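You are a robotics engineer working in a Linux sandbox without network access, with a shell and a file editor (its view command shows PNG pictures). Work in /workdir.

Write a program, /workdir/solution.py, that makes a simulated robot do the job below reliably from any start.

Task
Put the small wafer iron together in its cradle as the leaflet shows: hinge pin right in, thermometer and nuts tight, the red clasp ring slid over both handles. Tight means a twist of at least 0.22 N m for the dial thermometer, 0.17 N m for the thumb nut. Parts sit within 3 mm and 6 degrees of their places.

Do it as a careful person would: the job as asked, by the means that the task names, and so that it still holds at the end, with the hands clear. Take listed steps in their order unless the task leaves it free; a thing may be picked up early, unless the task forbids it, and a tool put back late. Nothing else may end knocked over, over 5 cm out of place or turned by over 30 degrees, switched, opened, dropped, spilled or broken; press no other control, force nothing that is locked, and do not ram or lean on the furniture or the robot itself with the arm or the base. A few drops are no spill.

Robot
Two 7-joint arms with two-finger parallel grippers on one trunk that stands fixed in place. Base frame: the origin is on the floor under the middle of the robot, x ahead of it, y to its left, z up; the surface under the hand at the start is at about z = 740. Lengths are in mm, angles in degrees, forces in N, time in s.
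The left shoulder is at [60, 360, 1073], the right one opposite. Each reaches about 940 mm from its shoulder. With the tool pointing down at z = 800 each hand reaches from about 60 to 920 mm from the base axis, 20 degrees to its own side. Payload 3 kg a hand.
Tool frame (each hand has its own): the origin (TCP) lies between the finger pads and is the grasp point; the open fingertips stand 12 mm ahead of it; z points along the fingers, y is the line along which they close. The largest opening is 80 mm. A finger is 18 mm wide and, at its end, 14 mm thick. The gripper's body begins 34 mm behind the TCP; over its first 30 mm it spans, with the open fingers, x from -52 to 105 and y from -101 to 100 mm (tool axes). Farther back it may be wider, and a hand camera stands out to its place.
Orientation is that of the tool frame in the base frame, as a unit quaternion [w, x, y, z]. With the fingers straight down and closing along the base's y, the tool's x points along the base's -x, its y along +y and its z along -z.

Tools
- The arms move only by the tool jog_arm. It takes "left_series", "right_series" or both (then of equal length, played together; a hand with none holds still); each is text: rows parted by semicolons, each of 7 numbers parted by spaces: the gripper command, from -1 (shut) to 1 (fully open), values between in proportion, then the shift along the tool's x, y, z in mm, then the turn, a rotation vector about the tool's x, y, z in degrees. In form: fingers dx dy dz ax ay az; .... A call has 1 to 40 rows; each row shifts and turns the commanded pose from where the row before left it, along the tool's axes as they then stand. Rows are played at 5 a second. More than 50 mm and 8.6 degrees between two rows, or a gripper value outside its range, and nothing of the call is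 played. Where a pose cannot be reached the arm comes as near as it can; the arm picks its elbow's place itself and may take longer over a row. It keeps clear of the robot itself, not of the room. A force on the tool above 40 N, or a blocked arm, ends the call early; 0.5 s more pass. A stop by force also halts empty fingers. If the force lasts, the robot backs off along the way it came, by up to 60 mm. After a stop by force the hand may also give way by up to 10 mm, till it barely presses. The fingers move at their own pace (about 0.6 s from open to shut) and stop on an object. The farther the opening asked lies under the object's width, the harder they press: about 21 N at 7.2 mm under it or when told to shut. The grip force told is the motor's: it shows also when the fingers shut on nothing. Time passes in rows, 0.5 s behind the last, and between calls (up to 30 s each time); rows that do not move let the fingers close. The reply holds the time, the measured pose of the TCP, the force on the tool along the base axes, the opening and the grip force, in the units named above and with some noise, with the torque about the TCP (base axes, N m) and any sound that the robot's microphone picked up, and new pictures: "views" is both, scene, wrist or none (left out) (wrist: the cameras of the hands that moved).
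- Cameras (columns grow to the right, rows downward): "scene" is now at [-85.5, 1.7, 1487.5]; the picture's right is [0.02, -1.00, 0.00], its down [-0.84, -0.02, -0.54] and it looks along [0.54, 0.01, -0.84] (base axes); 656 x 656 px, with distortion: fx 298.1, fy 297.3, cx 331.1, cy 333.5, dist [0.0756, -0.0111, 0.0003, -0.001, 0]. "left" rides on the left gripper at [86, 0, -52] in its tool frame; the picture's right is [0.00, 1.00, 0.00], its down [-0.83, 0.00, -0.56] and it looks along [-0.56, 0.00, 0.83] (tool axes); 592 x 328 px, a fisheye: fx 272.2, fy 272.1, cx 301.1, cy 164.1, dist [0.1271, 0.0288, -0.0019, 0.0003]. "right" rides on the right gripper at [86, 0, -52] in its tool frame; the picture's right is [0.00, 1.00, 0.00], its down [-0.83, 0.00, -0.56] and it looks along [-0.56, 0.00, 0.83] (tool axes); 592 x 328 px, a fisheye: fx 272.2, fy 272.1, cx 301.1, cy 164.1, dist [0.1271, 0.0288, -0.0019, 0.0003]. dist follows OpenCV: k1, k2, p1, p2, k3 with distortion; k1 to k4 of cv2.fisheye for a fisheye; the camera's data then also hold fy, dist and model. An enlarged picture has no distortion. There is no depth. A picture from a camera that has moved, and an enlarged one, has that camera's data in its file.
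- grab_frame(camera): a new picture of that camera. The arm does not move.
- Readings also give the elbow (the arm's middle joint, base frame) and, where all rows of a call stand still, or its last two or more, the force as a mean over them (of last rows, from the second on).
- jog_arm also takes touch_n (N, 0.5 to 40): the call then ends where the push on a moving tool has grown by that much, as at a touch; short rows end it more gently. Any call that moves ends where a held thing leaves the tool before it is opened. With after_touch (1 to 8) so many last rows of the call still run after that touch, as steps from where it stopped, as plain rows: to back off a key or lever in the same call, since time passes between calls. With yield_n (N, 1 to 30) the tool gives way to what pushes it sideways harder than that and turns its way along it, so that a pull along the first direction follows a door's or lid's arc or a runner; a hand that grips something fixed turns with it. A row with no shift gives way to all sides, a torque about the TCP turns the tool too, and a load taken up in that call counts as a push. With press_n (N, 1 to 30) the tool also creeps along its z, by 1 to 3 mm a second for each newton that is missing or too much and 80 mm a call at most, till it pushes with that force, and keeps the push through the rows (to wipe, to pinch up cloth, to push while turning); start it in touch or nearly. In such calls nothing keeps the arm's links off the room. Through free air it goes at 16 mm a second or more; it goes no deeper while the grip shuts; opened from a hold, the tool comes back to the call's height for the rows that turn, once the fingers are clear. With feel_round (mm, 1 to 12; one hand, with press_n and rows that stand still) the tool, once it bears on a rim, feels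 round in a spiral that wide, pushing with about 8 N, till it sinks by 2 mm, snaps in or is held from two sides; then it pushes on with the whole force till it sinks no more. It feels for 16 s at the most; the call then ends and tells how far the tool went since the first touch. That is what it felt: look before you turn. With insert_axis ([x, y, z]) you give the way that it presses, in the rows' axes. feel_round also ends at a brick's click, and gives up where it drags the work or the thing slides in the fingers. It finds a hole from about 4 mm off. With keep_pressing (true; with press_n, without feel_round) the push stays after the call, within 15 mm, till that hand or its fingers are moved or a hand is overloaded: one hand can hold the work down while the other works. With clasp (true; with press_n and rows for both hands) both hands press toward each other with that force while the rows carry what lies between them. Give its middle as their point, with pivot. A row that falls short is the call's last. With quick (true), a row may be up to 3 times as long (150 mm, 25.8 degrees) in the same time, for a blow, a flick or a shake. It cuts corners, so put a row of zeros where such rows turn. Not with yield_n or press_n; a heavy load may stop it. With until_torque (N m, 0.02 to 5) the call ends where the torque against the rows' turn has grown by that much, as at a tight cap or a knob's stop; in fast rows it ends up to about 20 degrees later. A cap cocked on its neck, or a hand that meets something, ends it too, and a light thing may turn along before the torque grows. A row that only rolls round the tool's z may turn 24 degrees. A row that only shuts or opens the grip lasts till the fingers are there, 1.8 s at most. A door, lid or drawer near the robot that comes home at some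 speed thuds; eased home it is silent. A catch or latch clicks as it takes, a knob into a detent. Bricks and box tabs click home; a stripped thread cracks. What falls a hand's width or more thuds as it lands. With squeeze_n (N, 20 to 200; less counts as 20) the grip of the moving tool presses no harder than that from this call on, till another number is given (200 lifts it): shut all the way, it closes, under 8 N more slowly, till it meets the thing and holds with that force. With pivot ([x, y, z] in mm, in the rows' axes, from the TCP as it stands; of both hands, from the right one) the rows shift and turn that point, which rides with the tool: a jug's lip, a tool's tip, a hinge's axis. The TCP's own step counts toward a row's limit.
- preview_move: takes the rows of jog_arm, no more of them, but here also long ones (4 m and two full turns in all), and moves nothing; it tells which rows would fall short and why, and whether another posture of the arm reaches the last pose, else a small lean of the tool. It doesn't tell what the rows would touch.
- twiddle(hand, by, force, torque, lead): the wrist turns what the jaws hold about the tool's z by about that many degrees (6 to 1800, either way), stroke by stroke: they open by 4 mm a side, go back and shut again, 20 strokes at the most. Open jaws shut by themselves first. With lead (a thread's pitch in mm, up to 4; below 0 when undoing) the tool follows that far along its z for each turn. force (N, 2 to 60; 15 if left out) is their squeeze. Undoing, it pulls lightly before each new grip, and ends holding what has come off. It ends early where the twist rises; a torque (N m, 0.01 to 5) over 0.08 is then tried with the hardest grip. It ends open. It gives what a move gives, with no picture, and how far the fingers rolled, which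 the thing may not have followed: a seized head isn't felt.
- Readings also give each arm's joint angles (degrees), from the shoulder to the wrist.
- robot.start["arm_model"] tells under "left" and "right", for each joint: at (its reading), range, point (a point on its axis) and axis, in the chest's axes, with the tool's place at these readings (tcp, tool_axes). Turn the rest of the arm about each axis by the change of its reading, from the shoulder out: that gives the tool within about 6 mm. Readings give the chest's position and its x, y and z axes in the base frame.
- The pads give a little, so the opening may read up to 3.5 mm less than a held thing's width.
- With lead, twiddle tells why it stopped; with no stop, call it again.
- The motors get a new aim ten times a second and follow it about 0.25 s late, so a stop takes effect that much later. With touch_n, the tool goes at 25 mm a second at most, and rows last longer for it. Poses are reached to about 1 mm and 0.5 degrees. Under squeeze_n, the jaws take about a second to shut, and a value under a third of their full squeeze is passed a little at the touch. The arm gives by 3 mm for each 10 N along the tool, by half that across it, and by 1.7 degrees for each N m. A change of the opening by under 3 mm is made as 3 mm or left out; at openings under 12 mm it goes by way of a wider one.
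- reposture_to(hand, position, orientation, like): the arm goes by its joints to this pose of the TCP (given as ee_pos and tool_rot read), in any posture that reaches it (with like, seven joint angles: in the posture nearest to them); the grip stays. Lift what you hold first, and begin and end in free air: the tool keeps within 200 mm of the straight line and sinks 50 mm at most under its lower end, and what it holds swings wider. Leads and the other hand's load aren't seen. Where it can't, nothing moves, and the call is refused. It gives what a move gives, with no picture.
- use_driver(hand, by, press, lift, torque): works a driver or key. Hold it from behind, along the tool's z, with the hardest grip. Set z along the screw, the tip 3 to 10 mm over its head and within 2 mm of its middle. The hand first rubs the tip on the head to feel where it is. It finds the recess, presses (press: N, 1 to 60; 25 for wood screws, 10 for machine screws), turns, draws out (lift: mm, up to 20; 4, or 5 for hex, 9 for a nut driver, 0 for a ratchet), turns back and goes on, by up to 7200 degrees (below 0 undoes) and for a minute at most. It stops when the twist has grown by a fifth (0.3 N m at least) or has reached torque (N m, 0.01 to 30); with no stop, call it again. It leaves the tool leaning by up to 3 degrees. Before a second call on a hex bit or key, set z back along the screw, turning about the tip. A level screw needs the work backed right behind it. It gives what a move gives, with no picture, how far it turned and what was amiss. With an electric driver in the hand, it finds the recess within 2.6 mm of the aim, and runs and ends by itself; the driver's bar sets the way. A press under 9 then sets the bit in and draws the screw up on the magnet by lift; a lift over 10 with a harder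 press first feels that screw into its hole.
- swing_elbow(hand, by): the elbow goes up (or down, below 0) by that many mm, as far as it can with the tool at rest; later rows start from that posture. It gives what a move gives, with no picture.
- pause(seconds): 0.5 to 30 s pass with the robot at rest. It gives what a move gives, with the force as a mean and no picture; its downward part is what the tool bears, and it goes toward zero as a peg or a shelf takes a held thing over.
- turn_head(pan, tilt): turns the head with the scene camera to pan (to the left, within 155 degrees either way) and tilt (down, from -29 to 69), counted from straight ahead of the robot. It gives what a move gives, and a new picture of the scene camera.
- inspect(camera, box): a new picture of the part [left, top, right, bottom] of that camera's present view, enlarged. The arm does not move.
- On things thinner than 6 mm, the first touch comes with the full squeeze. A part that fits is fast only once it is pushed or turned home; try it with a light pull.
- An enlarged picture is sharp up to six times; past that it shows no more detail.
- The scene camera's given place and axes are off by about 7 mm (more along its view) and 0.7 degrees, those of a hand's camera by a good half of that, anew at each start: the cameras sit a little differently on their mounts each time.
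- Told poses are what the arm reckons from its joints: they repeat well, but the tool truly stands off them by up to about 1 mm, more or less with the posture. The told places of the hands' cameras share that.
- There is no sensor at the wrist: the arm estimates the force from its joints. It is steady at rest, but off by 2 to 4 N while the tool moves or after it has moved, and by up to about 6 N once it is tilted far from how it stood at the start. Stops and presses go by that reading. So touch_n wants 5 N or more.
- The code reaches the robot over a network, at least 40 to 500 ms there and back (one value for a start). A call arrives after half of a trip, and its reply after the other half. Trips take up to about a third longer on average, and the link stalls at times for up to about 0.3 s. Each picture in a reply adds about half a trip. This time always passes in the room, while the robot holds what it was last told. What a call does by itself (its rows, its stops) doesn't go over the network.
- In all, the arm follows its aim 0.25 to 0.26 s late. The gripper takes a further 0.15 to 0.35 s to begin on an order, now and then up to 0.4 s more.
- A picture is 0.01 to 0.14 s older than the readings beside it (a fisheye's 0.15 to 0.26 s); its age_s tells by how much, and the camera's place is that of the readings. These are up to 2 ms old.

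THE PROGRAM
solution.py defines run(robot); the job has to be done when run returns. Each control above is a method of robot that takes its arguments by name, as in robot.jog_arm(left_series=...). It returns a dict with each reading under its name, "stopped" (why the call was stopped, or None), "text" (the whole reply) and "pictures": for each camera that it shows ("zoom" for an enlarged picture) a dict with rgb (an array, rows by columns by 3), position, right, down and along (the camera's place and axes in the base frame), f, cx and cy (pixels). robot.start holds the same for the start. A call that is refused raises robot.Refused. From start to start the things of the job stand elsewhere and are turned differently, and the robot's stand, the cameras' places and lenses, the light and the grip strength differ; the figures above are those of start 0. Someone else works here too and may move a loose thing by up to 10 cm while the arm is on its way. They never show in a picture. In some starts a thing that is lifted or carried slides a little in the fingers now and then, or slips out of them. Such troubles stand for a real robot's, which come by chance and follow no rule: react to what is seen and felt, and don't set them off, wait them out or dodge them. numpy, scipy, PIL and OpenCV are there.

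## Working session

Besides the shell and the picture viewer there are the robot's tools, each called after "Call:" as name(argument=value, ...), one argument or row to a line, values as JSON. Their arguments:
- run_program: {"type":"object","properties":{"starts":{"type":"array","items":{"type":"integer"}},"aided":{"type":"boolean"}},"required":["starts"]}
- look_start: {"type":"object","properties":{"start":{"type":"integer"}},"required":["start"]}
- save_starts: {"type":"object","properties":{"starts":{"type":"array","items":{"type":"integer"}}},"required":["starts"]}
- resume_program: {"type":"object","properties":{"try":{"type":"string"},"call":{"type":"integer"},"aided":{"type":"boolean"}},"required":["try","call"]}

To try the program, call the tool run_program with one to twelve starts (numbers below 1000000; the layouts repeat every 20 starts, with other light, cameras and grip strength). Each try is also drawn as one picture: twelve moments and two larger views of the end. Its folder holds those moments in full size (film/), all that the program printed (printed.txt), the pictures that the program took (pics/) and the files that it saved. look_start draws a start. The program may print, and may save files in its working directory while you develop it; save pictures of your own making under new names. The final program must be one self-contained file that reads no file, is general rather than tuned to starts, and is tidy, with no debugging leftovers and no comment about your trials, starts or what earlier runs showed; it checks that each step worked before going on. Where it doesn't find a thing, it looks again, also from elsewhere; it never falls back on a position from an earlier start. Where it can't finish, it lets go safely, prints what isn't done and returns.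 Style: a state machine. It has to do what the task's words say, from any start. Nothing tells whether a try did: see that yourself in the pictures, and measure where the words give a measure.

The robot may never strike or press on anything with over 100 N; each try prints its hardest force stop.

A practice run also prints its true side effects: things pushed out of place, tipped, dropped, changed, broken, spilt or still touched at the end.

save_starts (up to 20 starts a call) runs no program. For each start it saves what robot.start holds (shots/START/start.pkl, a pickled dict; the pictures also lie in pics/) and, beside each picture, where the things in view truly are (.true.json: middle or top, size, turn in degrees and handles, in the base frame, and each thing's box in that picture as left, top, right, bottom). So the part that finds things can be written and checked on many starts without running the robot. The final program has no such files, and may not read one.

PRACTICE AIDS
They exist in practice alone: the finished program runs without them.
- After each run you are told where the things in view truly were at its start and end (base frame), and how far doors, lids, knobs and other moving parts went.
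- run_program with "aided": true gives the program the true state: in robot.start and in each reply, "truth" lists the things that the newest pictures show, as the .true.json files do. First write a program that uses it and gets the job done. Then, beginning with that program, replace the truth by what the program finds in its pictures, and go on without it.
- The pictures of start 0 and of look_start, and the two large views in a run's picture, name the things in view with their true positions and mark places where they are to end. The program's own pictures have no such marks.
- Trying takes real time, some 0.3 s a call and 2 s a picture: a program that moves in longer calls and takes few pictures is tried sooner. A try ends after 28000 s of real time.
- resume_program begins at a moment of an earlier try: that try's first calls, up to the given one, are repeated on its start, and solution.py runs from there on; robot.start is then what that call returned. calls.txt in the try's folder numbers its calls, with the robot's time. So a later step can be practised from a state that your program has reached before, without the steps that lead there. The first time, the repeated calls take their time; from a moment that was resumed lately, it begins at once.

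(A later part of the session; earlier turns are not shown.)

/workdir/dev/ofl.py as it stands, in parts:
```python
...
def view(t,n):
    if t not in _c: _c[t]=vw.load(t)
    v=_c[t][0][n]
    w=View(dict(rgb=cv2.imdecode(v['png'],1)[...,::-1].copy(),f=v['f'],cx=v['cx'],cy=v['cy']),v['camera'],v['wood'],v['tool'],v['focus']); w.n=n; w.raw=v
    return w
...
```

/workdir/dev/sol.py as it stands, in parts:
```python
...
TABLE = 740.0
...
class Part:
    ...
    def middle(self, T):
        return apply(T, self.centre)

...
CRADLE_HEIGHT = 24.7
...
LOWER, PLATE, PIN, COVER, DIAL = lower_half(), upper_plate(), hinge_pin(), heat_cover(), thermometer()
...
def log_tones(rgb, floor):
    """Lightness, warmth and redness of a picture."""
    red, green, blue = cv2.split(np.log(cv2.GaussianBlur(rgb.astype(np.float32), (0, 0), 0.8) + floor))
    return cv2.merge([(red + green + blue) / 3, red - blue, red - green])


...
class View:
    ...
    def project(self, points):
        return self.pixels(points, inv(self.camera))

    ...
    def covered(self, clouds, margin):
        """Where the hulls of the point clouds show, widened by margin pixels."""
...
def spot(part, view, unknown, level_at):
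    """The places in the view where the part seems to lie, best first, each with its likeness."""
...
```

Call:
run_program(
  starts=[40,41,42,43,44,45,46,47,48,49,50,51],
)

```text
start 40: the program ran to its end; ended at 2501 s after 409 calls; force stops 0; side effects: none; picture: runs/029_start40/film.png
truly, at the start (base frame, mm): upper baking plate middle [404.0, 263.0, 766.0], turned 86.0 degrees; hinge pin middle [424.0, -180.0, 756.0], turned -90.0 degrees; heat cover middle [663.0, 318.0, 751.0], turned -4.0 degrees; handle grip middle [588.0, -388.0, 747.0], turned 124.0 degrees; clasp ring middle [447.0, -456.0, 754.0], turned 148.0 degrees; heat spacer middle [364.0, -48.0, 745.0], turned -113.0 degrees; heat spacer middle [477.0, -66.0, 745.0], turned -14.0 degrees; dial thermometer middle [643.0, -254.0, 752.0], turned 140.0 degrees; thumb nut middle [457.0, -250.0, 754.0], turned -90.0 degrees; thumb nut middle [413.0, -399.0, 746.0], turned 157.0 degrees; small iron lower half middle [592.0, -5.0, 779.0], turned -90.0 degrees; iron parts board middle [427.0, -245.0, 746.0], turned -90.0 degrees; leaflet middle [823.0, -14.0, 873.0], turned -95.0 degrees
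truly, at the end (base frame, mm): upper baking plate middle [587.0, -7.0, 801.0], turned -92.0 degrees; hinge pin middle [586.0, 169.0, 784.0], turned -91.0 degrees; heat cover middle [590.0, 74.0, 799.0], turned -35.0 degrees; handle grip middle [583.0, -100.0, 805.0], turned 88.0 degrees; clasp ring middle [447.0, -456.0, 754.0], turned 148.0 degrees; heat spacer middle [582.0, -129.0, 793.0], turned -145.0 degrees; heat spacer middle [585.0, -70.0, 793.0], turned 28.0 degrees; dial thermometer middle [590.0, 75.0, 822.0], turned 151.0 degrees; thumb nut middle [584.0, -70.0, 830.0], turned -41.0 degrees; thumb nut middle [584.0, -70.0, 818.0], turned 177.0 degrees; small iron lower half middle [592.0, -6.0, 779.0], turned -90.0 degrees; leaflet middle [823.0, -14.0, 873.0], turned -95.0 degrees; iron parts board middle [427.0, -245.0, 746.0], turned -90.0 degrees; take-home box lid flap middle [502.0, -622.0, 741.0], turned to 0.0 degrees (shut 90.0, open 0.0); take-home box left lid wing middle [398.0, -718.0, 741.0], turned to 0.0 degrees (shut 90.0, open 0.0); take-home box lid middle [502.0, -720.0, 741.0], turned to 0.0 degrees (shut 90.0, open 0.0)
truly, parts that move: take-home box lid flap turns from 90 (shut) to 0 (open) degrees: 0 at the start, 0 to 0 on the way, 0 at the end; take-home box left lid wing turns from 90 (shut) to 0 (open) degrees: 0 at the start, 0 to 0 on the way, 0 at the end; take-home box lid turns from 90 (shut) to 0 (open) degrees: 0 at the start, 0 to 0 on the way, 0 at the end; take-home box left back ear turns from 90 (shut) to 0 (open) degrees: 0 at the start, 0 to 0 on the way, 0 at the end
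[87] grasp: the heat cover has been moved
[256] carry: the seat of the thumb nut is not in sight
[279] set_down: the right arm did not get through: stopped in row 7 (right hand): the held thing left the tool; the commanded pose is now the measured one
[289] search: the thumb nut is lost
dev stop 409

start 41: the program ran to its end; ended at 547 s after 207 calls; force stops 0; side effects: none; picture: runs/029_start41/film.png
truly, at the start (base frame, mm): upper baking plate middle [407.0, 176.0, 766.0], turned 98.0 degrees; hinge pin middle [411.0, -259.0, 756.0], turned -85.0 degrees; heat cover middle [610.0, 190.0, 751.0], turned -96.0 degrees; handle grip middle [602.0, -399.0, 747.0], turned 96.0 degrees; clasp ring middle [450.0, -501.0, 754.0], turned 122.0 degrees; heat spacer middle [677.0, -170.0, 745.0], turned -20.0 degrees; heat spacer middle [426.0, -107.0, 745.0], turned 28.0 degrees; dial thermometer middle [754.0, -280.0, 752.0], turned -158.0 degrees; thumb nut middle [450.0, -326.0, 754.0], turned -85.0 degrees; thumb nut middle [487.0, -408.0, 754.0], turned -44.0 degrees; small iron lower half middle [592.0, -105.0, 779.0], turned -90.0 degrees; iron parts board middle [420.0, -324.0, 746.0], turned -85.0 degrees; leaflet middle [835.0, -11.0, 873.0], turned -94.0 degrees; pan support middle [542.0, 477.0, 775.0], turned -90.0 degrees; pan support middle [582.0, 477.0, 775.0], turned -90.0 degrees; burner cap middle [412.0, 435.0, 748.0], turned -90.0 degrees
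truly, at the end (base frame, mm): upper baking plate middle [597.0, -106.0, 801.0], turned -88.0 degrees; hinge pin middle [586.0, 69.0, 784.0], turned -90.0 degrees; heat cover middle [595.0, -24.0, 799.0], turned -108.0 degrees; handle grip middle [602.0, -399.0, 747.0], turned 96.0 degrees; clasp ring middle [450.0, -501.0, 754.0], turned 122.0 degrees; heat spacer middle [677.0, -170.0, 745.0], turned -20.0 degrees; heat spacer middle [599.0, -169.0, 793.0], turned 30.0 degrees; dial thermometer middle [594.0, -24.0, 822.0], turned -170.0 degrees; thumb nut middle [450.0, -326.0, 754.0], turned -85.0 degrees; thumb nut middle [487.0, -408.0, 754.0], turned -44.0 degrees; small iron lower half middle [593.0, -105.0, 779.0], turned -90.0 degrees; leaflet middle [835.0, -11.0, 873.0], turned -94.0 degrees; gas knob middle [371.0, 535.0, 768.0], turned -90.0 degrees; iron parts board middle [420.0, -324.0, 746.0], turned -85.0 degrees; burner cup middle [467.0, 505.0, 766.0], turned -90.0 degrees; knob rest middle [377.0, 535.0, 746.0], turned -90.0 degrees
truly, parts that move: take-home box lid flap turns from 90 (shut) to 0 (open) degrees: 0 at the start, 0 to 0 on the way, 0 at the end; take-home box left lid wing turns from 90 (shut) to 0 (open) degrees: 0 at the start, 0 to 0 on the way, 0 at the end; take-home box lid turns from 90 (shut) to 0 (open) degrees: 0 at the start, 0 to 0 on the way, 0 at the end
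[157] measure: no hand can take the spacer
[167] measure: no hand can take the spacer
[177] measure: the spacer is not where it was
[187] measure: no hand can take the spacer
[197] measure: no hand can take the spacer
[207] measure: no hand can take the spacer
dev stop 207

start 42: the program ran to its end; ended at 270 s after 129 calls; force stops 0; side effects: none; picture: runs/029_start42/film.png
truly, at the start (base frame, mm): upper baking plate middle [402.0, 94.0, 766.0], turned -93.0 degrees; hinge pin middle [412.0, -226.0, 756.0], turned -88.0 degrees; heat cover middle [599.0, 321.0, 751.0], turned 147.0 degrees; handle grip middle [574.0, -353.0, 747.0], turned -82.0 degrees; clasp ring middle [431.0, -516.0, 754.0], turned 176.0 degrees; heat spacer middle [437.0, -149.0, 745.0], turned -87.0 degrees; heat spacer middle [339.0, -385.0, 749.0], turned -157.0 degrees; dial thermometer middle [689.0, -359.0, 752.0], turned 32.0 degrees; thumb nut middle [455.0, -267.0, 754.0], turned -12.0 degrees; thumb nut middle [518.0, -489.0, 746.0], turned 9.0 degrees; small iron lower half middle [592.0, -55.0, 779.0], turned -90.0 degrees; iron parts board middle [417.0, -291.0, 746.0], turned -88.0 degrees; leaflet middle [851.0, 46.0, 873.0], turned -82.0 degrees
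truly, at the end (base frame, mm): upper baking plate middle [593.0, -57.0, 801.0], turned -91.0 degrees; hinge pin middle [588.0, 119.0, 784.0], turned 90.0 degrees; heat cover middle [599.0, 321.0, 751.0], turned 147.0 degrees; handle grip middle [574.0, -353.0, 747.0], turned -82.0 degrees; clasp ring middle [431.0, -516.0, 754.0], turned 176.0 degrees; heat spacer middle [437.0, -149.0, 745.0], turned -87.0 degrees; heat spacer middle [339.0, -385.0, 749.0], turned -157.0 degrees; dial thermometer middle [689.0, -359.0, 752.0], turned 32.0 degrees; thumb nut middle [455.0, -267.0, 754.0], turned -12.0 degrees; thumb nut middle [518.0, -489.0, 746.0], turned 9.0 degrees; small iron lower half middle [592.0, -56.0, 779.0], turned -91.0 degrees; leaflet middle [851.0, 46.0, 873.0], turned -82.0 degrees; take-home box lid flap middle [502.0, -672.0, 741.0], turned to 0.0 degrees (shut 90.0, open 0.0); take-home box left lid wing middle [399.0, -767.0, 741.0], turned to 0.0 degrees (shut 90.0, open 0.0); take-home box lid middle [502.0, -770.0, 741.0], turned to 0.0 degrees (shut 90.0, open 0.0); iron parts board middle [417.0, -291.0, 746.0], turned -88.0 degrees
truly, parts that move: take-home box lid flap turns from 90 (shut) to 0 (open) degrees: 0 at the start, 0 to 0 on the way, 0 at the end; take-home box left lid wing turns from 90 (shut) to 0 (open) degrees: 0 at the start, 0 to 0 on the way, 0 at the end; take-home box lid turns from 90 (shut) to 0 (open) degrees: 0 at the start, 0 to 0 on the way, 0 at the end; take-home box right lid wing turns from 90 (shut) to 0 (open) degrees: 0 at the start, 0 to 0 on the way, 0 at the end
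[59] grasp: the hinge pin has been moved
[87] check: the hinge pin does not go home
[101] measure: the hinge pin is not where it was
[115] measure: the hinge pin is not where it was
[129] measure: the hinge pin is not where it was
dev stop 129

start 43: the program ran to its end; ended at 1094 s after 302 calls; force stops 0; side effects: none; picture: runs/029_start43/film.png
truly, at the start (base frame, mm): upper baking plate middle [415.0, 167.0, 766.0], turned -88.0 degrees; hinge pin middle [424.0, -180.0, 756.0], turned -90.0 degrees; heat cover middle [616.0, 278.0, 751.0], turned -52.0 degrees; handle grip middle [631.0, -347.0, 747.0], turned 11.0 degrees; clasp ring middle [329.0, -262.0, 754.0], turned -164.0 degrees; heat spacer middle [373.0, -141.0, 753.0], turned -100.0 degrees; heat spacer middle [405.0, -435.0, 745.0], turned 57.0 degrees; dial thermometer middle [555.0, -271.0, 752.0], turned 15.0 degrees; thumb nut middle [441.0, -288.0, 754.0], turned 32.0 degrees; thumb nut middle [426.0, -357.0, 751.0], turned -176.0 degrees; small iron lower half middle [592.0, -5.0, 779.0], turned -90.0 degrees; iron parts board middle [427.0, -245.0, 746.0], turned -90.0 degrees; take-home box lid flap middle [502.0, -622.0, 741.0], turned to 0.0 degrees (shut 90.0, open 0.0); leaflet middle [847.0, -61.0, 873.0], turned -96.0 degrees
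truly, at the end (base frame, mm): upper baking plate middle [592.0, -6.0, 801.0], turned -91.0 degrees; hinge pin middle [589.0, 169.0, 784.0], turned -91.0 degrees; heat cover middle [593.0, 75.0, 799.0], turned -68.0 degrees; handle grip middle [591.0, -99.0, 805.0], turned 90.0 degrees; clasp ring middle [590.0, -167.0, 778.0], turned 90.0 degrees; heat spacer middle [591.0, -69.0, 793.0], turned -87.0 degrees; heat spacer middle [591.0, -129.0, 793.0], turned 102.0 degrees; dial thermometer middle [593.0, 76.0, 822.0], turned 18.0 degrees; thumb nut middle [591.0, -69.0, 818.0], turned 30.0 degrees; thumb nut middle [591.0, -129.0, 818.0], turned 154.0 degrees; gas knob middle [371.0, 635.0, 768.0], turned -90.0 degrees; burner cup middle [467.0, 605.0, 766.0], turned -90.0 degrees; burner cap middle [412.0, 535.0, 748.0], turned -90.0 degrees; pan support middle [542.0, 577.0, 775.0], turned -90.0 degrees; knob rest middle [377.0, 635.0, 746.0], turned -90.0 degrees; pan support middle [582.0, 577.0, 775.0], turned -90.0 degrees
truly, parts that move: take-home box lid flap turns from 90 (shut) to 0 (open) degrees: 0 at the start, 0 to 0 on the way, 0 at the end; take-home box left lid wing turns from 90 (shut) to 0 (open) degrees: 0 at the start, 0 to 0 on the way, 0 at the end; take-home box lid turns from 90 (shut) to 0 (open) degrees: 0 at the start, 0 to 0 on the way, 0 at the end; take-home box left back ear turns from 90 (shut) to 0 (open) degrees: 0 at the start, 0 to 0 on the way, 0 at the end; take-home box right lid wing turns from 90 (shut) to 0 (open) degrees: 0 at the start, 0 to 0 on the way, 0 at the end
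The wafer iron is put together.

start 44: the program ran to its end; ended at 197 s after 87 calls; force stops 0; side effects: none; picture: runs/029_start44/film.png
truly, at the start (base frame, mm): upper baking plate middle [342.0, 265.0, 766.0], turned -80.0 degrees; hinge pin middle [374.0, -130.0, 756.0], turned -90.0 degrees; heat cover middle [556.0, 345.0, 751.0], turned 155.0 degrees; handle grip middle [333.0, 2.0, 747.0], turned 92.0 degrees; clasp ring middle [294.0, -386.0, 754.0], turned -2.0 degrees; heat spacer middle [435.0, -3.0, 745.0], turned 83.0 degrees; heat spacer middle [471.0, -186.0, 745.0], turned -83.0 degrees; dial thermometer middle [535.0, -192.0, 752.0], turned -38.0 degrees; thumb nut middle [381.0, -168.0, 754.0], turned 37.0 degrees; thumb nut middle [436.0, -252.0, 754.0], turned 4.0 degrees; small iron lower half middle [542.0, 45.0, 779.0], turned -90.0 degrees; leaflet middle [795.0, 141.0, 873.0], turned -81.0 degrees; iron parts board middle [377.0, -195.0, 746.0], turned -90.0 degrees
truly, at the end (base frame, mm): upper baking plate middle [342.0, 265.0, 766.0], turned -80.0 degrees; hinge pin middle [374.0, -130.0, 756.0], turned -90.0 degrees; heat cover middle [556.0, 345.0, 751.0], turned 155.0 degrees; handle grip middle [333.0, 2.0, 747.0], turned 92.0 degrees; clasp ring middle [294.0, -386.0, 754.0], turned -2.0 degrees; heat spacer middle [435.0, -3.0, 745.0], turned 83.0 degrees; heat spacer middle [471.0, -186.0, 745.0], turned -83.0 degrees; dial thermometer middle [535.0, -192.0, 752.0], turned -38.0 degrees; thumb nut middle [381.0, -168.0, 754.0], turned 37.0 degrees; thumb nut middle [436.0, -252.0, 754.0], turned 4.0 degrees; take-home box lid flap middle [452.0, -572.0, 741.0], turned to 0.0 degrees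 (shut 90.0, open 0.0); take-home box left lid wing middle [349.0, -667.0, 741.0], turned to 0.0 degrees (shut 90.0, open 0.0); take-home box lid middle [452.0, -670.0, 741.0], turned to 0.0 degrees (shut 90.0, open 0.0); take-home box right lid wing middle [556.0, -667.0, 741.0], turned to 0.0 degrees (shut 90.0, open 0.0); take-home box left back ear middle [339.0, -774.0, 741.0], turned to 0.0 degrees (shut 90.0, open 0.0); take-home box back wall middle [452.0, -773.0, 741.0], turned to -0.0 degrees (shut 90.0, open 0.0)
truly, parts that move: take-home box lid flap turns from 90 (shut) to 0 (open) degrees: 0 at the start, 0 to 0 on the way, 0 at the end; take-home box left lid wing turns from 90 (shut) to 0 (open) degrees: 0 at the start, 0 to 0 on the way, 0 at the end; take-home box lid turns from 90 (shut) to 0 (open) degrees: 0 at the start, 0 to 0 on the way, 0 at the end; take-home box right lid wing turns from 90 (shut) to 0 (open) degrees: 0 at the start, 0 to 0 on the way, 0 at the end; take-home box left back ear turns from 90 (shut) to 0 (open) degrees: 0 at the start, 0 to 0 on the way, 0 at the end; take-home box back wall turns from 90 (shut) to 0 (open) degrees: -0 at the start, -0 to -0 on the way, -0 at the end
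[37] measure: no hand can take the upper plate
[47] measure: no hand can take the upper plate
[57] measure: no hand can take the upper plate
[67] measure: no hand can take the upper plate
[77] measure: no hand can take the upper plate
[87] measure: no hand can take the upper plate
dev stop 87

start 45: the program ran to its end; ended at 286 s after 138 calls; force stops 0; side effects: none; picture: runs/029_start45/film.png
truly, at the start (base frame, mm): upper baking plate middle [485.0, 297.0, 766.0], turned 101.0 degrees; hinge pin middle [503.0, -160.0, 756.0], turned -90.0 degrees; heat cover middle [715.0, 232.0, 751.0], turned 63.0 degrees; handle grip middle [534.0, 14.0, 747.0], turned -76.0 degrees; clasp ring middle [608.0, -412.0, 754.0], turned 130.0 degrees; heat spacer middle [799.0, -258.0, 745.0], turned -61.0 degrees; heat spacer middle [487.0, -374.0, 745.0], turned 83.0 degrees; dial thermometer middle [730.0, -277.0, 752.0], turned -58.0 degrees; thumb nut middle [535.0, -230.0, 754.0], turned -90.0 degrees; thumb nut middle [537.0, -311.0, 754.0], turned -132.0 degrees; iron parts board middle [505.0, -225.0, 746.0], turned -90.0 degrees; small iron lower half middle [692.0, -5.0, 779.0], turned -90.0 degrees
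truly, at the end (base frame, mm): upper baking plate middle [693.0, -7.0, 801.0], turned -91.0 degrees; hinge pin middle [673.0, 199.0, 750.0], turned 109.0 degrees; heat cover middle [715.0, 232.0, 751.0], turned 63.0 degrees; handle grip middle [534.0, 14.0, 747.0], turned -76.0 degrees; clasp ring middle [608.0, -412.0, 754.0], turned 130.0 degrees; heat spacer middle [799.0, -258.0, 745.0], turned -61.0 degrees; heat spacer middle [487.0, -374.0, 745.0], turned 83.0 degrees; dial thermometer middle [730.0, -277.0, 752.0], turned -58.0 degrees; thumb nut middle [535.0, -230.0, 754.0], turned -90.0 degrees; thumb nut middle [537.0, -311.0, 754.0], turned -132.0 degrees; small iron lower half middle [692.0, -5.0, 779.0], turned -91.0 degrees; leaflet middle [959.0, -18.0, 873.0], turned -96.0 degrees; take-home box left lid wing middle [498.0, -718.0, 741.0], turned to 0.0 degrees (shut 90.0, open 0.0); take-home box lid flap middle [602.0, -622.0, 741.0], turned to 0.0 degrees (shut 90.0, open 0.0); pan support middle [682.0, 577.0, 775.0], turned -90.0 degrees; pan support middle [642.0, 577.0, 775.0], turned -90.0 degrees
truly, parts that move: take-home box left lid wing turns from 90 (shut) to 0 (open) degrees: 0 at the start, 0 to 0 on the way, 0 at the end; take-home box lid flap turns from 90 (shut) to 0 (open) degrees: 0 at the start, 0 to 0 on the way, 0 at the end; take-home box lid turns from 90 (shut) to 0 (open) degrees: 0 at the start, 0 to 0 on the way, 0 at the end; take-home box left back ear turns from 90 (shut) to 0 (open) degrees: 0 at the start, 0 to 0 on the way, 0 at the end
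[88] check: the hinge pin is not in its place
[98] measure: no hand can take the hinge pin
[108] measure: no hand can take the hinge pin
[118] measure: no hand can take the hinge pin
[128] measure: no hand can take the hinge pin
[138] measure: no hand can take the hinge pin
dev stop 138

start 46: the program ran to its end; ended at 73 s after 82 calls; force stops 0; side effects: none; picture: runs/029_start46/film.png
truly, at the start (base frame, mm): upper baking plate middle [550.0, 193.0, 766.0], turned -91.0 degrees; hinge pin middle [550.0, -90.0, 756.0], turned -87.0 degrees; heat cover middle [777.0, 365.0, 751.0], turned 87.0 degrees; handle grip middle [908.0, -318.0, 747.0], turned 31.0 degrees; clasp ring middle [698.0, -252.0, 754.0], turned -142.0 degrees; heat spacer middle [665.0, -186.0, 745.0], turned 122.0 degrees; heat spacer middle [586.0, -322.0, 745.0], turned -111.0 degrees; dial thermometer middle [801.0, -189.0, 752.0], turned -107.0 degrees; thumb nut middle [611.0, -153.0, 754.0], turned 41.0 degrees; thumb nut middle [606.0, -261.0, 752.0], turned 76.0 degrees; iron parts board middle [556.0, -154.0, 746.0], turned -87.0 degrees; small iron lower half middle [742.0, 45.0, 779.0], turned -90.0 degrees; take-home box lid flap middle [652.0, -572.0, 741.0], turned to 0.0 degrees (shut 90.0, open 0.0)
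truly, at the end (base frame, mm): upper baking plate middle [550.0, 193.0, 766.0], turned -91.0 degrees; hinge pin middle [550.0, -90.0, 756.0], turned -87.0 degrees; heat cover middle [777.0, 365.0, 751.0], turned 87.0 degrees; handle grip middle [908.0, -318.0, 747.0], turned 31.0 degrees; clasp ring middle [698.0, -252.0, 754.0], turned -142.0 degrees; heat spacer middle [665.0, -186.0, 745.0], turned 122.0 degrees; heat spacer middle [586.0, -322.0, 745.0], turned -111.0 degrees; dial thermometer middle [801.0, -189.0, 752.0], turned -107.0 degrees; thumb nut middle [611.0, -153.0, 754.0], turned 41.0 degrees; thumb nut middle [606.0, -261.0, 752.0], turned 76.0 degrees; gas knob middle [521.0, 685.0, 768.0], turned -90.0 degrees; burner cap middle [562.0, 585.0, 748.0], turned -90.0 degrees; knob rest middle [527.0, 685.0, 746.0], turned -90.0 degrees; take-home box left lid wing middle [548.0, -668.0, 741.0], turned to 0.0 degrees (shut 90.0, open 0.0); burner cup middle [617.0, 655.0, 766.0], turned -90.0 degrees; take-home box left back ear middle [539.0, -774.0, 741.0], turned to 0.0 degrees (shut 90.0, open 0.0)
truly, parts that move: take-home box lid flap turns from 90 (shut) to 0 (open) degrees: 0 at the start, 0 to 0 on the way, 0 at the end; take-home box left lid wing turns from 90 (shut) to 0 (open) degrees: 0 at the start, 0 to 0 on the way, 0 at the end; take-home box left back ear turns from 90 (shut) to 0 (open) degrees: 0 at the start, 0 to 0 on the way, 0 at the end
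[12] find_iron: the iron is not in sight
[26] find_iron: the iron is not in sight
[40] find_iron: the iron is not in sight
[54] find_iron: the iron is not in sight
[68] find_iron: the iron is not in sight
[82] find_iron: the iron is not in sight
dev stop 82

start 47: the program ran to its end; ended at 67 s after 82 calls; force stops 0; side effects: none; picture: runs/029_start47/film.png
truly, at the start (base frame, mm): upper baking plate middle [542.0, 263.0, 766.0], turned 101.0 degrees; hinge pin middle [563.0, -173.0, 756.0], turned -95.0 degrees; heat cover middle [741.0, 373.0, 751.0], turned -174.0 degrees; handle grip middle [723.0, -335.0, 747.0], turned -68.0 degrees; clasp ring middle [588.0, -422.0, 754.0], turned 125.0 degrees; heat spacer middle [484.0, -259.0, 753.0], turned -162.0 degrees; heat spacer middle [605.0, 8.0, 745.0], turned -14.0 degrees; dial thermometer middle [853.0, -283.0, 752.0], turned -124.0 degrees; thumb nut middle [568.0, -273.0, 754.0], turned 35.0 degrees; thumb nut middle [635.0, -390.0, 746.0], turned -162.0 degrees; iron parts board middle [560.0, -238.0, 746.0], turned -95.0 degrees; take-home box lid flap middle [652.0, -622.0, 741.0], turned to 0.0 degrees (shut 90.0, open 0.0)
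truly, at the end (base frame, mm): upper baking plate middle [542.0, 263.0, 766.0], turned 101.0 degrees; hinge pin middle [563.0, -173.0, 756.0], turned -95.0 degrees; heat cover middle [741.0, 373.0, 751.0], turned -174.0 degrees; handle grip middle [723.0, -335.0, 747.0], turned -68.0 degrees; clasp ring middle [588.0, -422.0, 754.0], turned 125.0 degrees; heat spacer middle [484.0, -259.0, 753.0], turned -162.0 degrees; heat spacer middle [605.0, 8.0, 745.0], turned -14.0 degrees; dial thermometer middle [853.0, -283.0, 752.0], turned -124.0 degrees; thumb nut middle [568.0, -273.0, 754.0], turned 35.0 degrees; thumb nut middle [635.0, -390.0, 746.0], turned -162.0 degrees; gas knob middle [521.0, 635.0, 768.0], turned -90.0 degrees; knob rest middle [527.0, 635.0, 746.0], turned -90.0 degrees; burner cap middle [562.0, 535.0, 748.0], turned -90.0 degrees; burner cup middle [617.0, 605.0, 766.0], turned -90.0 degrees; take-home box left lid wing middle [549.0, -717.0, 741.0], turned to 0.0 degrees (shut 90.0, open 0.0); pan support middle [692.0, 577.0, 775.0], turned -90.0 degrees
truly, parts that move: take-home box lid flap turns from 90 (shut) to 0 (open) degrees: 0 at the start, 0 to 0 on the way, 0 at the end; take-home box left lid wing turns from 90 (shut) to 0 (open) degrees: 0 at the start, 0 to 0 on the way, 0 at the end
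[12] find_iron: the iron is not in sight
[26] find_iron: the iron is not in sight
[40] find_iron: the iron is not in sight
[54] find_iron: the iron is not in sight
[68] find_iron: the iron is not in sight
[82] find_iron: the iron is not in sight
dev stop 82

start 48: the program ran to its end; ended at 1219 s after 376 calls; force stops 0; side effects: none; picture: runs/029_start48/film.png
truly, at the start (base frame, mm): upper baking plate middle [350.0, 230.0, 766.0], turned -87.0 degrees; hinge pin middle [360.0, -45.0, 756.0], turned -92.0 degrees; heat cover middle [579.0, 509.0, 751.0], turned -90.0 degrees; handle grip middle [562.0, -70.0, 747.0], turned -14.0 degrees; clasp ring middle [385.0, -333.0, 754.0], turned -178.0 degrees; heat spacer middle [477.0, 29.0, 745.0], turned -25.0 degrees; heat spacer middle [467.0, -136.0, 745.0], turned -115.0 degrees; dial thermometer middle [486.0, -240.0, 752.0], turned 91.0 degrees; thumb nut middle [368.0, -172.0, 754.0], turned 86.0 degrees; thumb nut middle [476.0, -327.0, 746.0], turned -106.0 degrees; small iron lower half middle [542.0, 95.0, 779.0], turned -90.0 degrees; leaflet middle [747.0, 139.0, 873.0], turned -93.0 degrees; iron parts board middle [362.0, -110.0, 746.0], turned -92.0 degrees
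truly, at the end (base frame, mm): upper baking plate middle [542.0, 95.0, 801.0], turned -90.0 degrees; hinge pin middle [534.0, 271.0, 784.0], turned -90.0 degrees; heat cover middle [542.0, 177.0, 799.0], turned -119.0 degrees; handle grip middle [541.0, 2.0, 805.0], turned -90.0 degrees; clasp ring middle [541.0, -66.0, 778.0], turned -90.0 degrees; heat spacer middle [542.0, 33.0, 793.0], turned -37.0 degrees; heat spacer middle [541.0, -28.0, 793.0], turned -72.0 degrees; dial thermometer middle [541.0, 177.0, 822.0], turned 114.0 degrees; thumb nut middle [542.0, -28.0, 818.0], turned 90.0 degrees; thumb nut middle [542.0, 32.0, 818.0], turned -89.0 degrees; burner cap middle [362.0, 635.0, 748.0], turned -90.0 degrees; take-home box left lid wing middle [348.0, -618.0, 741.0], turned to 0.0 degrees (shut 90.0, open 0.0); pan support middle [492.0, 677.0, 775.0], turned -90.0 degrees; take-home box lid flap middle [452.0, -522.0, 741.0], turned to 0.0 degrees (shut 90.0, open 0.0); burner cup middle [417.0, 705.0, 766.0], turned -90.0 degrees; take-home box lid middle [452.0, -620.0, 741.0], turned to 0.0 degrees (shut 90.0, open 0.0)
truly, parts that move: take-home box left lid wing turns from 90 (shut) to 0 (open) degrees: 0 at the start, 0 to 0 on the way, 0 at the end; take-home box lid flap turns from 90 (shut) to 0 (open) degrees: 0 at the start, 0 to 0 on the way, 0 at the end; take-home box lid turns from 90 (shut) to 0 (open) degrees: 0 at the start, 0 to 0 on the way, 0 at the end; take-home box left back ear turns from 90 (shut) to 0 (open) degrees: 0 at the start, 0 to 0 on the way, 0 at the end; take-home box back wall turns from 90 (shut) to 0 (open) degrees: -0 at the start, -0 to -0 on the way, -0 at the end; take-home box right lid wing turns from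 90 (shut) to 0 (open) degrees: 0 at the start, 0 to 0 on the way, 0 at the end
[114] carry: the left arm did not get through: stopped in row 5 (left hand): the held thing left the tool; the commanded pose is now the measured one
[317] carry: the right arm did not get through: stopped in row 18 (right hand): the held thing left the tool; the commanded pose is now the measured one
[329] measure: no hand can take the clasp ring
The wafer iron is put together.

start 49: the program ran to its end; ended at 371 s after 135 calls; force stops 0; side effects: none; picture: runs/029_start49/film.png
truly, at the start (base frame, mm): upper baking plate middle [459.0, 324.0, 766.0], turned -95.0 degrees; hinge pin middle [446.0, -75.0, 756.0], turned -87.0 degrees; heat cover middle [664.0, 363.0, 751.0], turned 90.0 degrees; handle grip middle [760.0, -276.0, 747.0], turned 114.0 degrees; clasp ring middle [545.0, -365.0, 754.0], turned -32.0 degrees; heat spacer middle [670.0, -107.0, 745.0], turned 171.0 degrees; heat spacer middle [421.0, 61.0, 745.0], turned -75.0 degrees; dial thermometer middle [735.0, -159.0, 752.0], turned 90.0 degrees; thumb nut middle [471.0, -160.0, 754.0], turned 105.0 degrees; thumb nut middle [514.0, -201.0, 754.0], turned -75.0 degrees; small iron lower half middle [642.0, 95.0, 779.0], turned -90.0 degrees; iron parts board middle [452.0, -140.0, 746.0], turned -87.0 degrees; leaflet middle [892.0, 150.0, 873.0], turned -102.0 degrees
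truly, at the end (base frame, mm): upper baking plate middle [644.0, 93.0, 801.0], turned -89.0 degrees; hinge pin middle [636.0, 270.0, 784.0], turned -91.0 degrees; heat cover middle [644.0, 175.0, 799.0], turned 91.0 degrees; handle grip middle [760.0, -276.0, 747.0], turned 114.0 degrees; clasp ring middle [545.0, -365.0, 754.0], turned -32.0 degrees; heat spacer middle [670.0, -107.0, 745.0], turned 171.0 degrees; heat spacer middle [421.0, 61.0, 745.0], turned -75.0 degrees; dial thermometer middle [643.0, 175.0, 822.0], turned 86.0 degrees; thumb nut middle [471.0, -160.0, 754.0], turned 105.0 degrees; thumb nut middle [514.0, -201.0, 754.0], turned -75.0 degrees; small iron lower half middle [642.0, 95.0, 779.0], turned -90.0 degrees; leaflet middle [892.0, 150.0, 873.0], turned -102.0 degrees; burner cap middle [462.0, 635.0, 748.0], turned -90.0 degrees; gas knob middle [421.0, 735.0, 768.0], turned -90.0 degrees; burner cup middle [517.0, 705.0, 766.0], turned -90.0 degrees; knob rest middle [427.0, 735.0, 746.0], turned -90.0 degrees
truly, parts that move: take-home box left lid wing turns from 90 (shut) to 0 (open) degrees: 0 at the start, 0 to 0 on the way, 0 at the end; take-home box left back ear turns from 90 (shut) to 0 (open) degrees: 0 at the start, 0 to 0 on the way, 0 at the end; take-home box lid flap turns from 90 (shut) to 0 (open) degrees: 0 at the start, 0 to 0 on the way, 0 at the end; take-home box lid turns from 90 (shut) to 0 (open) degrees: 0 at the start, 0 to 0 on the way, 0 at the end; take-home box back wall turns from 90 (shut) to 0 (open) degrees: -0 at the start, -0 to -0 on the way, -0 at the end
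[123] review: the right arm has no free way
[127] search: the right arm has no free way
[129] survey: the right arm has no free way
[131] survey: the right arm has no free way
[133] survey: the right arm has no free way
[135] survey: the right arm has no free way
dev stop 135

start 50: the program ran to its end; ended at 1245 s after 350 calls; force stops 0; side effects: none; picture: runs/029_start50/film.png
truly, at the start (base frame, mm): upper baking plate middle [519.0, 160.0, 766.0], turned -90.0 degrees; hinge pin middle [497.0, -168.0, 756.0], turned -85.0 degrees; heat cover middle [732.0, 300.0, 751.0], turned -75.0 degrees; handle grip middle [667.0, -369.0, 747.0], turned 163.0 degrees; clasp ring middle [410.0, -306.0, 747.0], turned 172.0 degrees; heat spacer middle [518.0, -92.0, 745.0], turned -112.0 degrees; heat spacer middle [572.0, -295.0, 753.0], turned 163.0 degrees; dial thermometer middle [638.0, -271.0, 752.0], turned -115.0 degrees; thumb nut middle [518.0, -274.0, 754.0], turned 62.0 degrees; thumb nut middle [532.0, -326.0, 754.0], turned -100.0 degrees; iron parts board middle [506.0, -233.0, 746.0], turned -85.0 degrees; small iron lower half middle [692.0, -5.0, 779.0], turned -90.0 degrees; take-home box lid flap middle [602.0, -622.0, 741.0], turned to 0.0 degrees (shut 90.0, open 0.0); burner cap middle [512.0, 535.0, 748.0], turned -90.0 degrees; pan support middle [642.0, 577.0, 775.0], turned -90.0 degrees
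truly, at the end (base frame, mm): upper baking plate middle [693.0, -7.0, 801.0], turned -91.0 degrees; hinge pin middle [689.0, 169.0, 784.0], turned -91.0 degrees; heat cover middle [694.0, 74.0, 799.0], turned -105.0 degrees; handle grip middle [692.0, -100.0, 805.0], turned -91.0 degrees; clasp ring middle [410.0, -306.0, 747.0], turned 172.0 degrees; heat spacer middle [691.0, -70.0, 793.0], turned -99.0 degrees; heat spacer middle [691.0, -131.0, 793.0], turned 177.0 degrees; dial thermometer middle [694.0, 75.0, 822.0], turned -120.0 degrees; thumb nut middle [691.0, -130.0, 818.0], turned 46.0 degrees; thumb nut middle [692.0, -70.0, 818.0], turned -86.0 degrees; iron parts board middle [506.0, -233.0, 746.0], turned -85.0 degrees; gas knob middle [471.0, 635.0, 768.0], turned -90.0 degrees; burner cap middle [512.0, 535.0, 748.0], turned -90.0 degrees; knob rest middle [477.0, 635.0, 746.0], turned -90.0 degrees; burner cup middle [567.0, 605.0, 766.0], turned -90.0 degrees; pan support middle [642.0, 577.0, 775.0], turned -90.0 degrees
truly, parts that move: take-home box lid flap turns from 90 (shut) to 0 (open) degrees: 0 at the start, 0 to 0 on the way, 0 at the end; take-home box left lid wing turns from 90 (shut) to 0 (open) degrees: 0 at the start, 0 to 0 on the way, 0 at the end; take-home box lid turns from 90 (shut) to 0 (open) degrees: 0 at the start, 0 to 0 on the way, 0 at the end; take-home box left back ear turns from 90 (shut) to 0 (open) degrees: 0 at the start, 0 to 0 on the way, 0 at the end
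[285] grasp: the right arm did not get through: out of reach
[298] grasp: the right arm did not get through: out of reach
[311] grasp: the right arm did not get through: out of reach
[324] grasp: the right arm did not get through: out of reach
[337] grasp: the right arm did not get through: out of reach
[350] grasp: the right arm did not get through: out of reach
dev stop 350

start 51: the program ran to its end; ended at 384 s after 178 calls; force stops 0; side effects: none; picture: runs/029_start51/film.png
truly, at the start (base frame, mm): upper baking plate middle [524.0, -24.0, 766.0], turned 99.0 degrees; hinge pin middle [561.0, -317.0, 756.0], turned -92.0 degrees; heat cover middle [851.0, 227.0, 751.0], turned 51.0 degrees; handle grip middle [693.0, -384.0, 747.0], turned 93.0 degrees; clasp ring middle [458.0, -428.0, 747.0], turned 167.0 degrees; heat spacer middle [805.0, -155.0, 745.0], turned 174.0 degrees; heat spacer middle [792.0, -238.0, 745.0], turned 108.0 degrees; dial thermometer middle [765.0, -409.0, 752.0], turned 151.0 degrees; thumb nut middle [606.0, -420.0, 754.0], turned 35.0 degrees; thumb nut middle [556.0, -492.0, 752.0], turned 94.0 degrees; small iron lower half middle [742.0, -105.0, 779.0], turned -90.0 degrees; iron parts board middle [562.0, -382.0, 746.0], turned -92.0 degrees; pan support middle [692.0, 477.0, 775.0], turned -90.0 degrees; pan support middle [732.0, 477.0, 775.0], turned -90.0 degrees; burner cap middle [562.0, 435.0, 748.0], turned -90.0 degrees; pan support middle [772.0, 477.0, 775.0], turned -90.0 degrees
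truly, at the end (base frame, mm): upper baking plate middle [742.0, -107.0, 801.0], turned -91.0 degrees; hinge pin middle [703.0, 75.0, 775.0], turned -76.0 degrees; heat cover middle [851.0, 227.0, 751.0], turned 51.0 degrees; handle grip middle [693.0, -384.0, 747.0], turned 93.0 degrees; clasp ring middle [458.0, -428.0, 747.0], turned 167.0 degrees; heat spacer middle [546.0, -14.0, 745.0], turned 53.0 degrees; heat spacer middle [582.0, 16.0, 745.0], turned -131.0 degrees; dial thermometer middle [765.0, -409.0, 752.0], turned 151.0 degrees; thumb nut middle [606.0, -420.0, 754.0], turned 35.0 degrees; thumb nut middle [556.0, -492.0, 752.0], turned 94.0 degrees; small iron lower half middle [742.0, -105.0, 779.0], turned -91.0 degrees; leaflet middle [989.0, -174.0, 873.0], turned -96.0 degrees; iron parts board middle [562.0, -382.0, 746.0], turned -92.0 degrees; pan support middle [732.0, 477.0, 775.0], turned -90.0 degrees; pan support middle [692.0, 477.0, 775.0], turned -90.0 degrees; pan support middle [772.0, 477.0, 775.0], turned -90.0 degrees
truly, parts that move: take-home box left lid wing turns from 90 (shut) to 0 (open) degrees: 0 at the start, 0 to 0 on the way, 0 at the end; take-home box lid flap turns from 90 (shut) to 0 (open) degrees: 0 at the start, 0 to 0 on the way, 0 at the end
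[81] grasp: the hinge pin has been moved
[116] check: the hinge pin is not in its place
[124] search: the hinge pin is lost
[136] measure: the hinge pin is not where it was
[168] measure: no hand can take the hinge pin
[178] measure: the hinge pin is not where it was
dev stop 178
```

```bash
cd /workdir; head -12 runs/029_start46/log.txt | cut -c1-200; python3 dev/vw.py 029_start46 1-3 029_start47 1-3 -c 3 -s 480
```

```text
== find_iron  (call 0)
  #1 t=3 l n10 [ 379.4  560.3 1049.8] err [-0.6  0.3 -0.2] [ 0.  -0.1 -0. ] F [-1.5  0.1  0.6] T [ 0.07 -0.16  0.12] w 79.9 0.1 
  #2 t=6 r n11 [ 380.  -559.9 1049.9] err [ 0.   0.1 -0.1] [0. 0. 0.] F [-0.5  0.4  0.2] T [-0.07 -0.01 -0.1 ] w 79.9 0.0 
    fit lower half [2] [23.77 -3.62  0.    0.   -0.    2.31] 0.19
    fit lower half [3] [19.65 -7.37  0.   -0.    0.   -0.68] 0.29
    fit lower half [5] [23.84 -3.07  0.    0.   -0.    2.28] 0.19
    fit lower half [6] [19.64 19.29  0.   -0.    0.   -0.77] 0.3
    fit lower half [8] [24.99 -0.96 -0.   -0.   -0.    1.7 ] 0.18
    fit lower half [9] [ 31.58  -3.16  -0.    -0.    -0.   -12.91] 0.17
!! trouble the iron is not in sight
== recover  (call 12)
== find_iron  (call 14)
```

View /tmp/m.png

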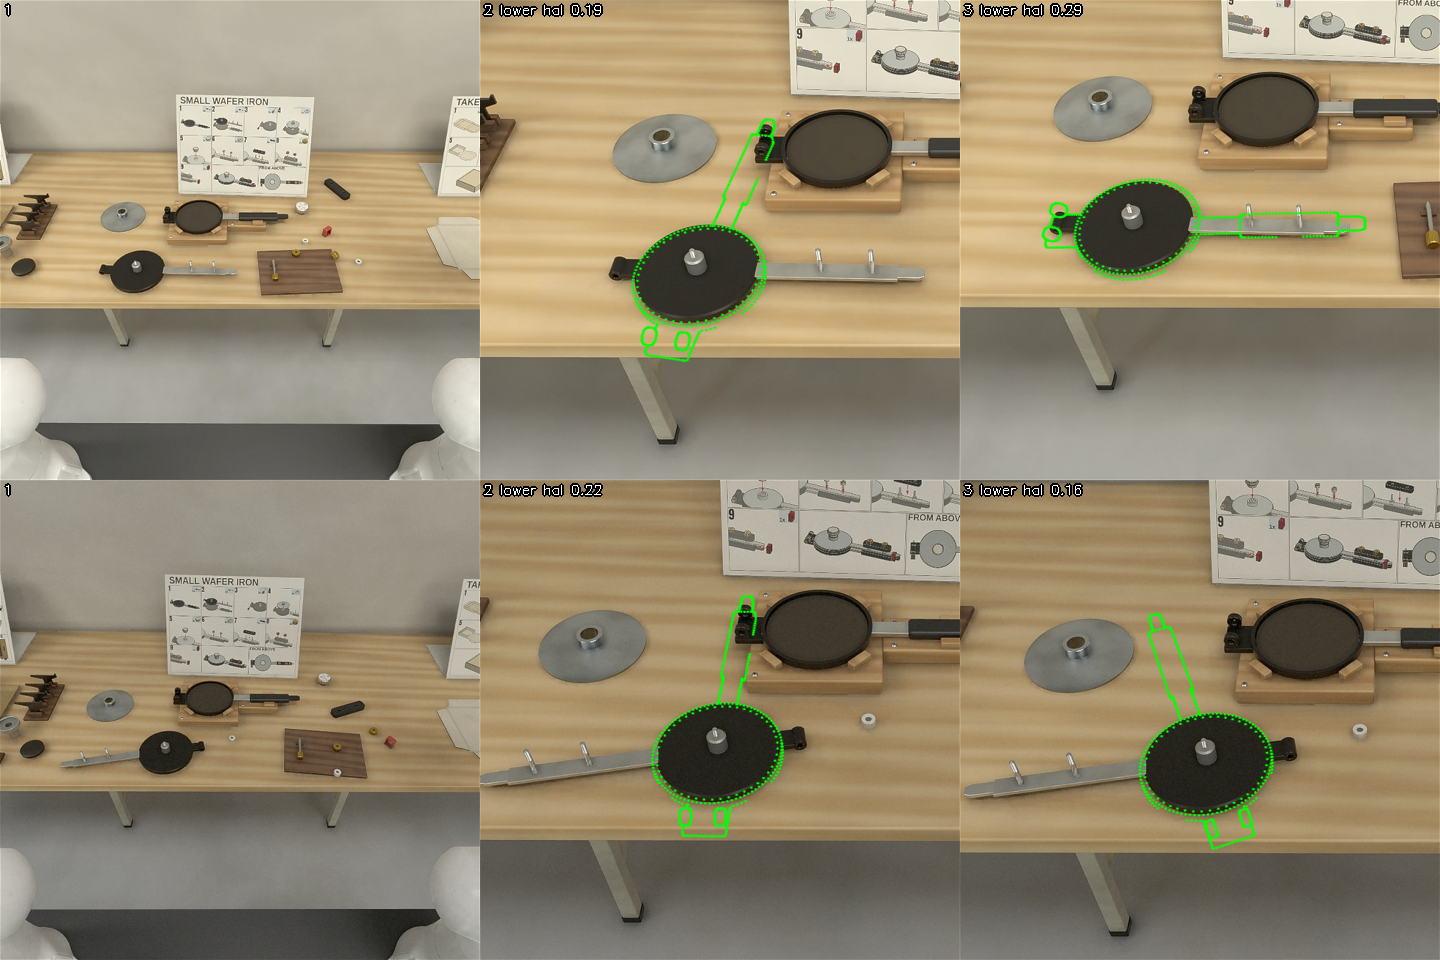

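```bash
cd /workdir/dev; cat > m9.py <<'EOF'
from ofl import *
tiles=[]
truth={40:(592,-5),41:(592,-105),42:(592,-55),43:(592,-5),44:(542,45),45:(692,-5),46:(742,45),47:(742,-5),48:(542,95),49:(642,95),50:(692,-5),51:(742,-105)}
for s,(x,y) in truth.items():
    v=view(f'029_start{s}',1)
    t=log_tones(v.rgb,8)-v.raw['wood']
    px=np.int32(v.project(np.array([x,y+81,772.])))
    best=spot(LOWER,v,v.covered([],0),lambda _:TABLE+CRADLE_HEIGHT)
    print(s,v.raw['wood'].round(2),t[px[1]-8:px[1]+8,px[0]-8:px[0]+8].mean((0,1)).round(2),[(round(a,2),LOWER.middle(T)[:2].round()) for a,T in best[:3]])
    if s in(46,47,51):
        im=v.rgb[...,::-1].copy(); im[v.masks['black']]=(255,0,0); im[v.masks['brown']]=(0,0,255); tiles.append(cv2.resize(im[150:560,100:560],None,fx=1.1,fy=1.1))
cv2.imwrite('/tmp/m.png',np.hstack(tiles))
EOF
python3 m9.py
```

```text
40 [4.93 0.59 0.21] [-1.14 -0.23 -0.06] [(0.73, array([574.,  -3.])), (0.56, array([371., 259.]))]
41 [4.86 0.64 0.23] [-1.09 -0.24 -0.08] [(0.68, array([ 565., -109.])), (0.51, array([377., 152.]))]
42 [4.95 0.71 0.25] [-1.11 -0.25 -0.07] [(0.67, array([570., -49.])), (0.52, array([370.,  93.]))]
43 [4.79 0.65 0.24] [-1.19 -0.24 -0.08] [(0.7, array([584.,  -8.])), (0.53, array([392., 147.]))]
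44 [4.81 0.58 0.24] [-1.13 -0.25 -0.08] [(0.72, array([518.,  41.])), (0.56, array([299., 416.]))]
45 [4.88 0.62 0.22] [-1.12 -0.22 -0.05] [(0.62, array([666.,   9.])), (0.56, array([478., 125.]))]
46 [4.95 0.63 0.2 ] [-1.09 -0.25 -0.07] [(0.61, array([573., 244.])), (0.48, array([505., 182.]))]
47 [4.68 0.62 0.21] [-1.1  -0.24 -0.07] [(0.65, array([566., 194.])), (0.5, array([583., 205.]))]
48 [4.99 0.53 0.18] [-1.1  -0.23 -0.07] [(0.64, array([512.,  92.])), (0.63, array([509.,  93.])), (0.53, array([324., 220.]))]
49 [4.95 0.6  0.2 ] [-1.13 -0.23 -0.06] [(0.65, array([614.,  78.])), (0.55, array([409., 470.]))]
50 [4.83 0.57 0.19] [-1.1  -0.27 -0.08] [(0.69, array([662., -17.])), (0.51, array([481., 144.]))]
51 [4.88 0.44 0.14] [-1.08 -0.26 -0.08] [(0.65, array([709., -88.])), (0.51, array([479.,  -9.]))]
```

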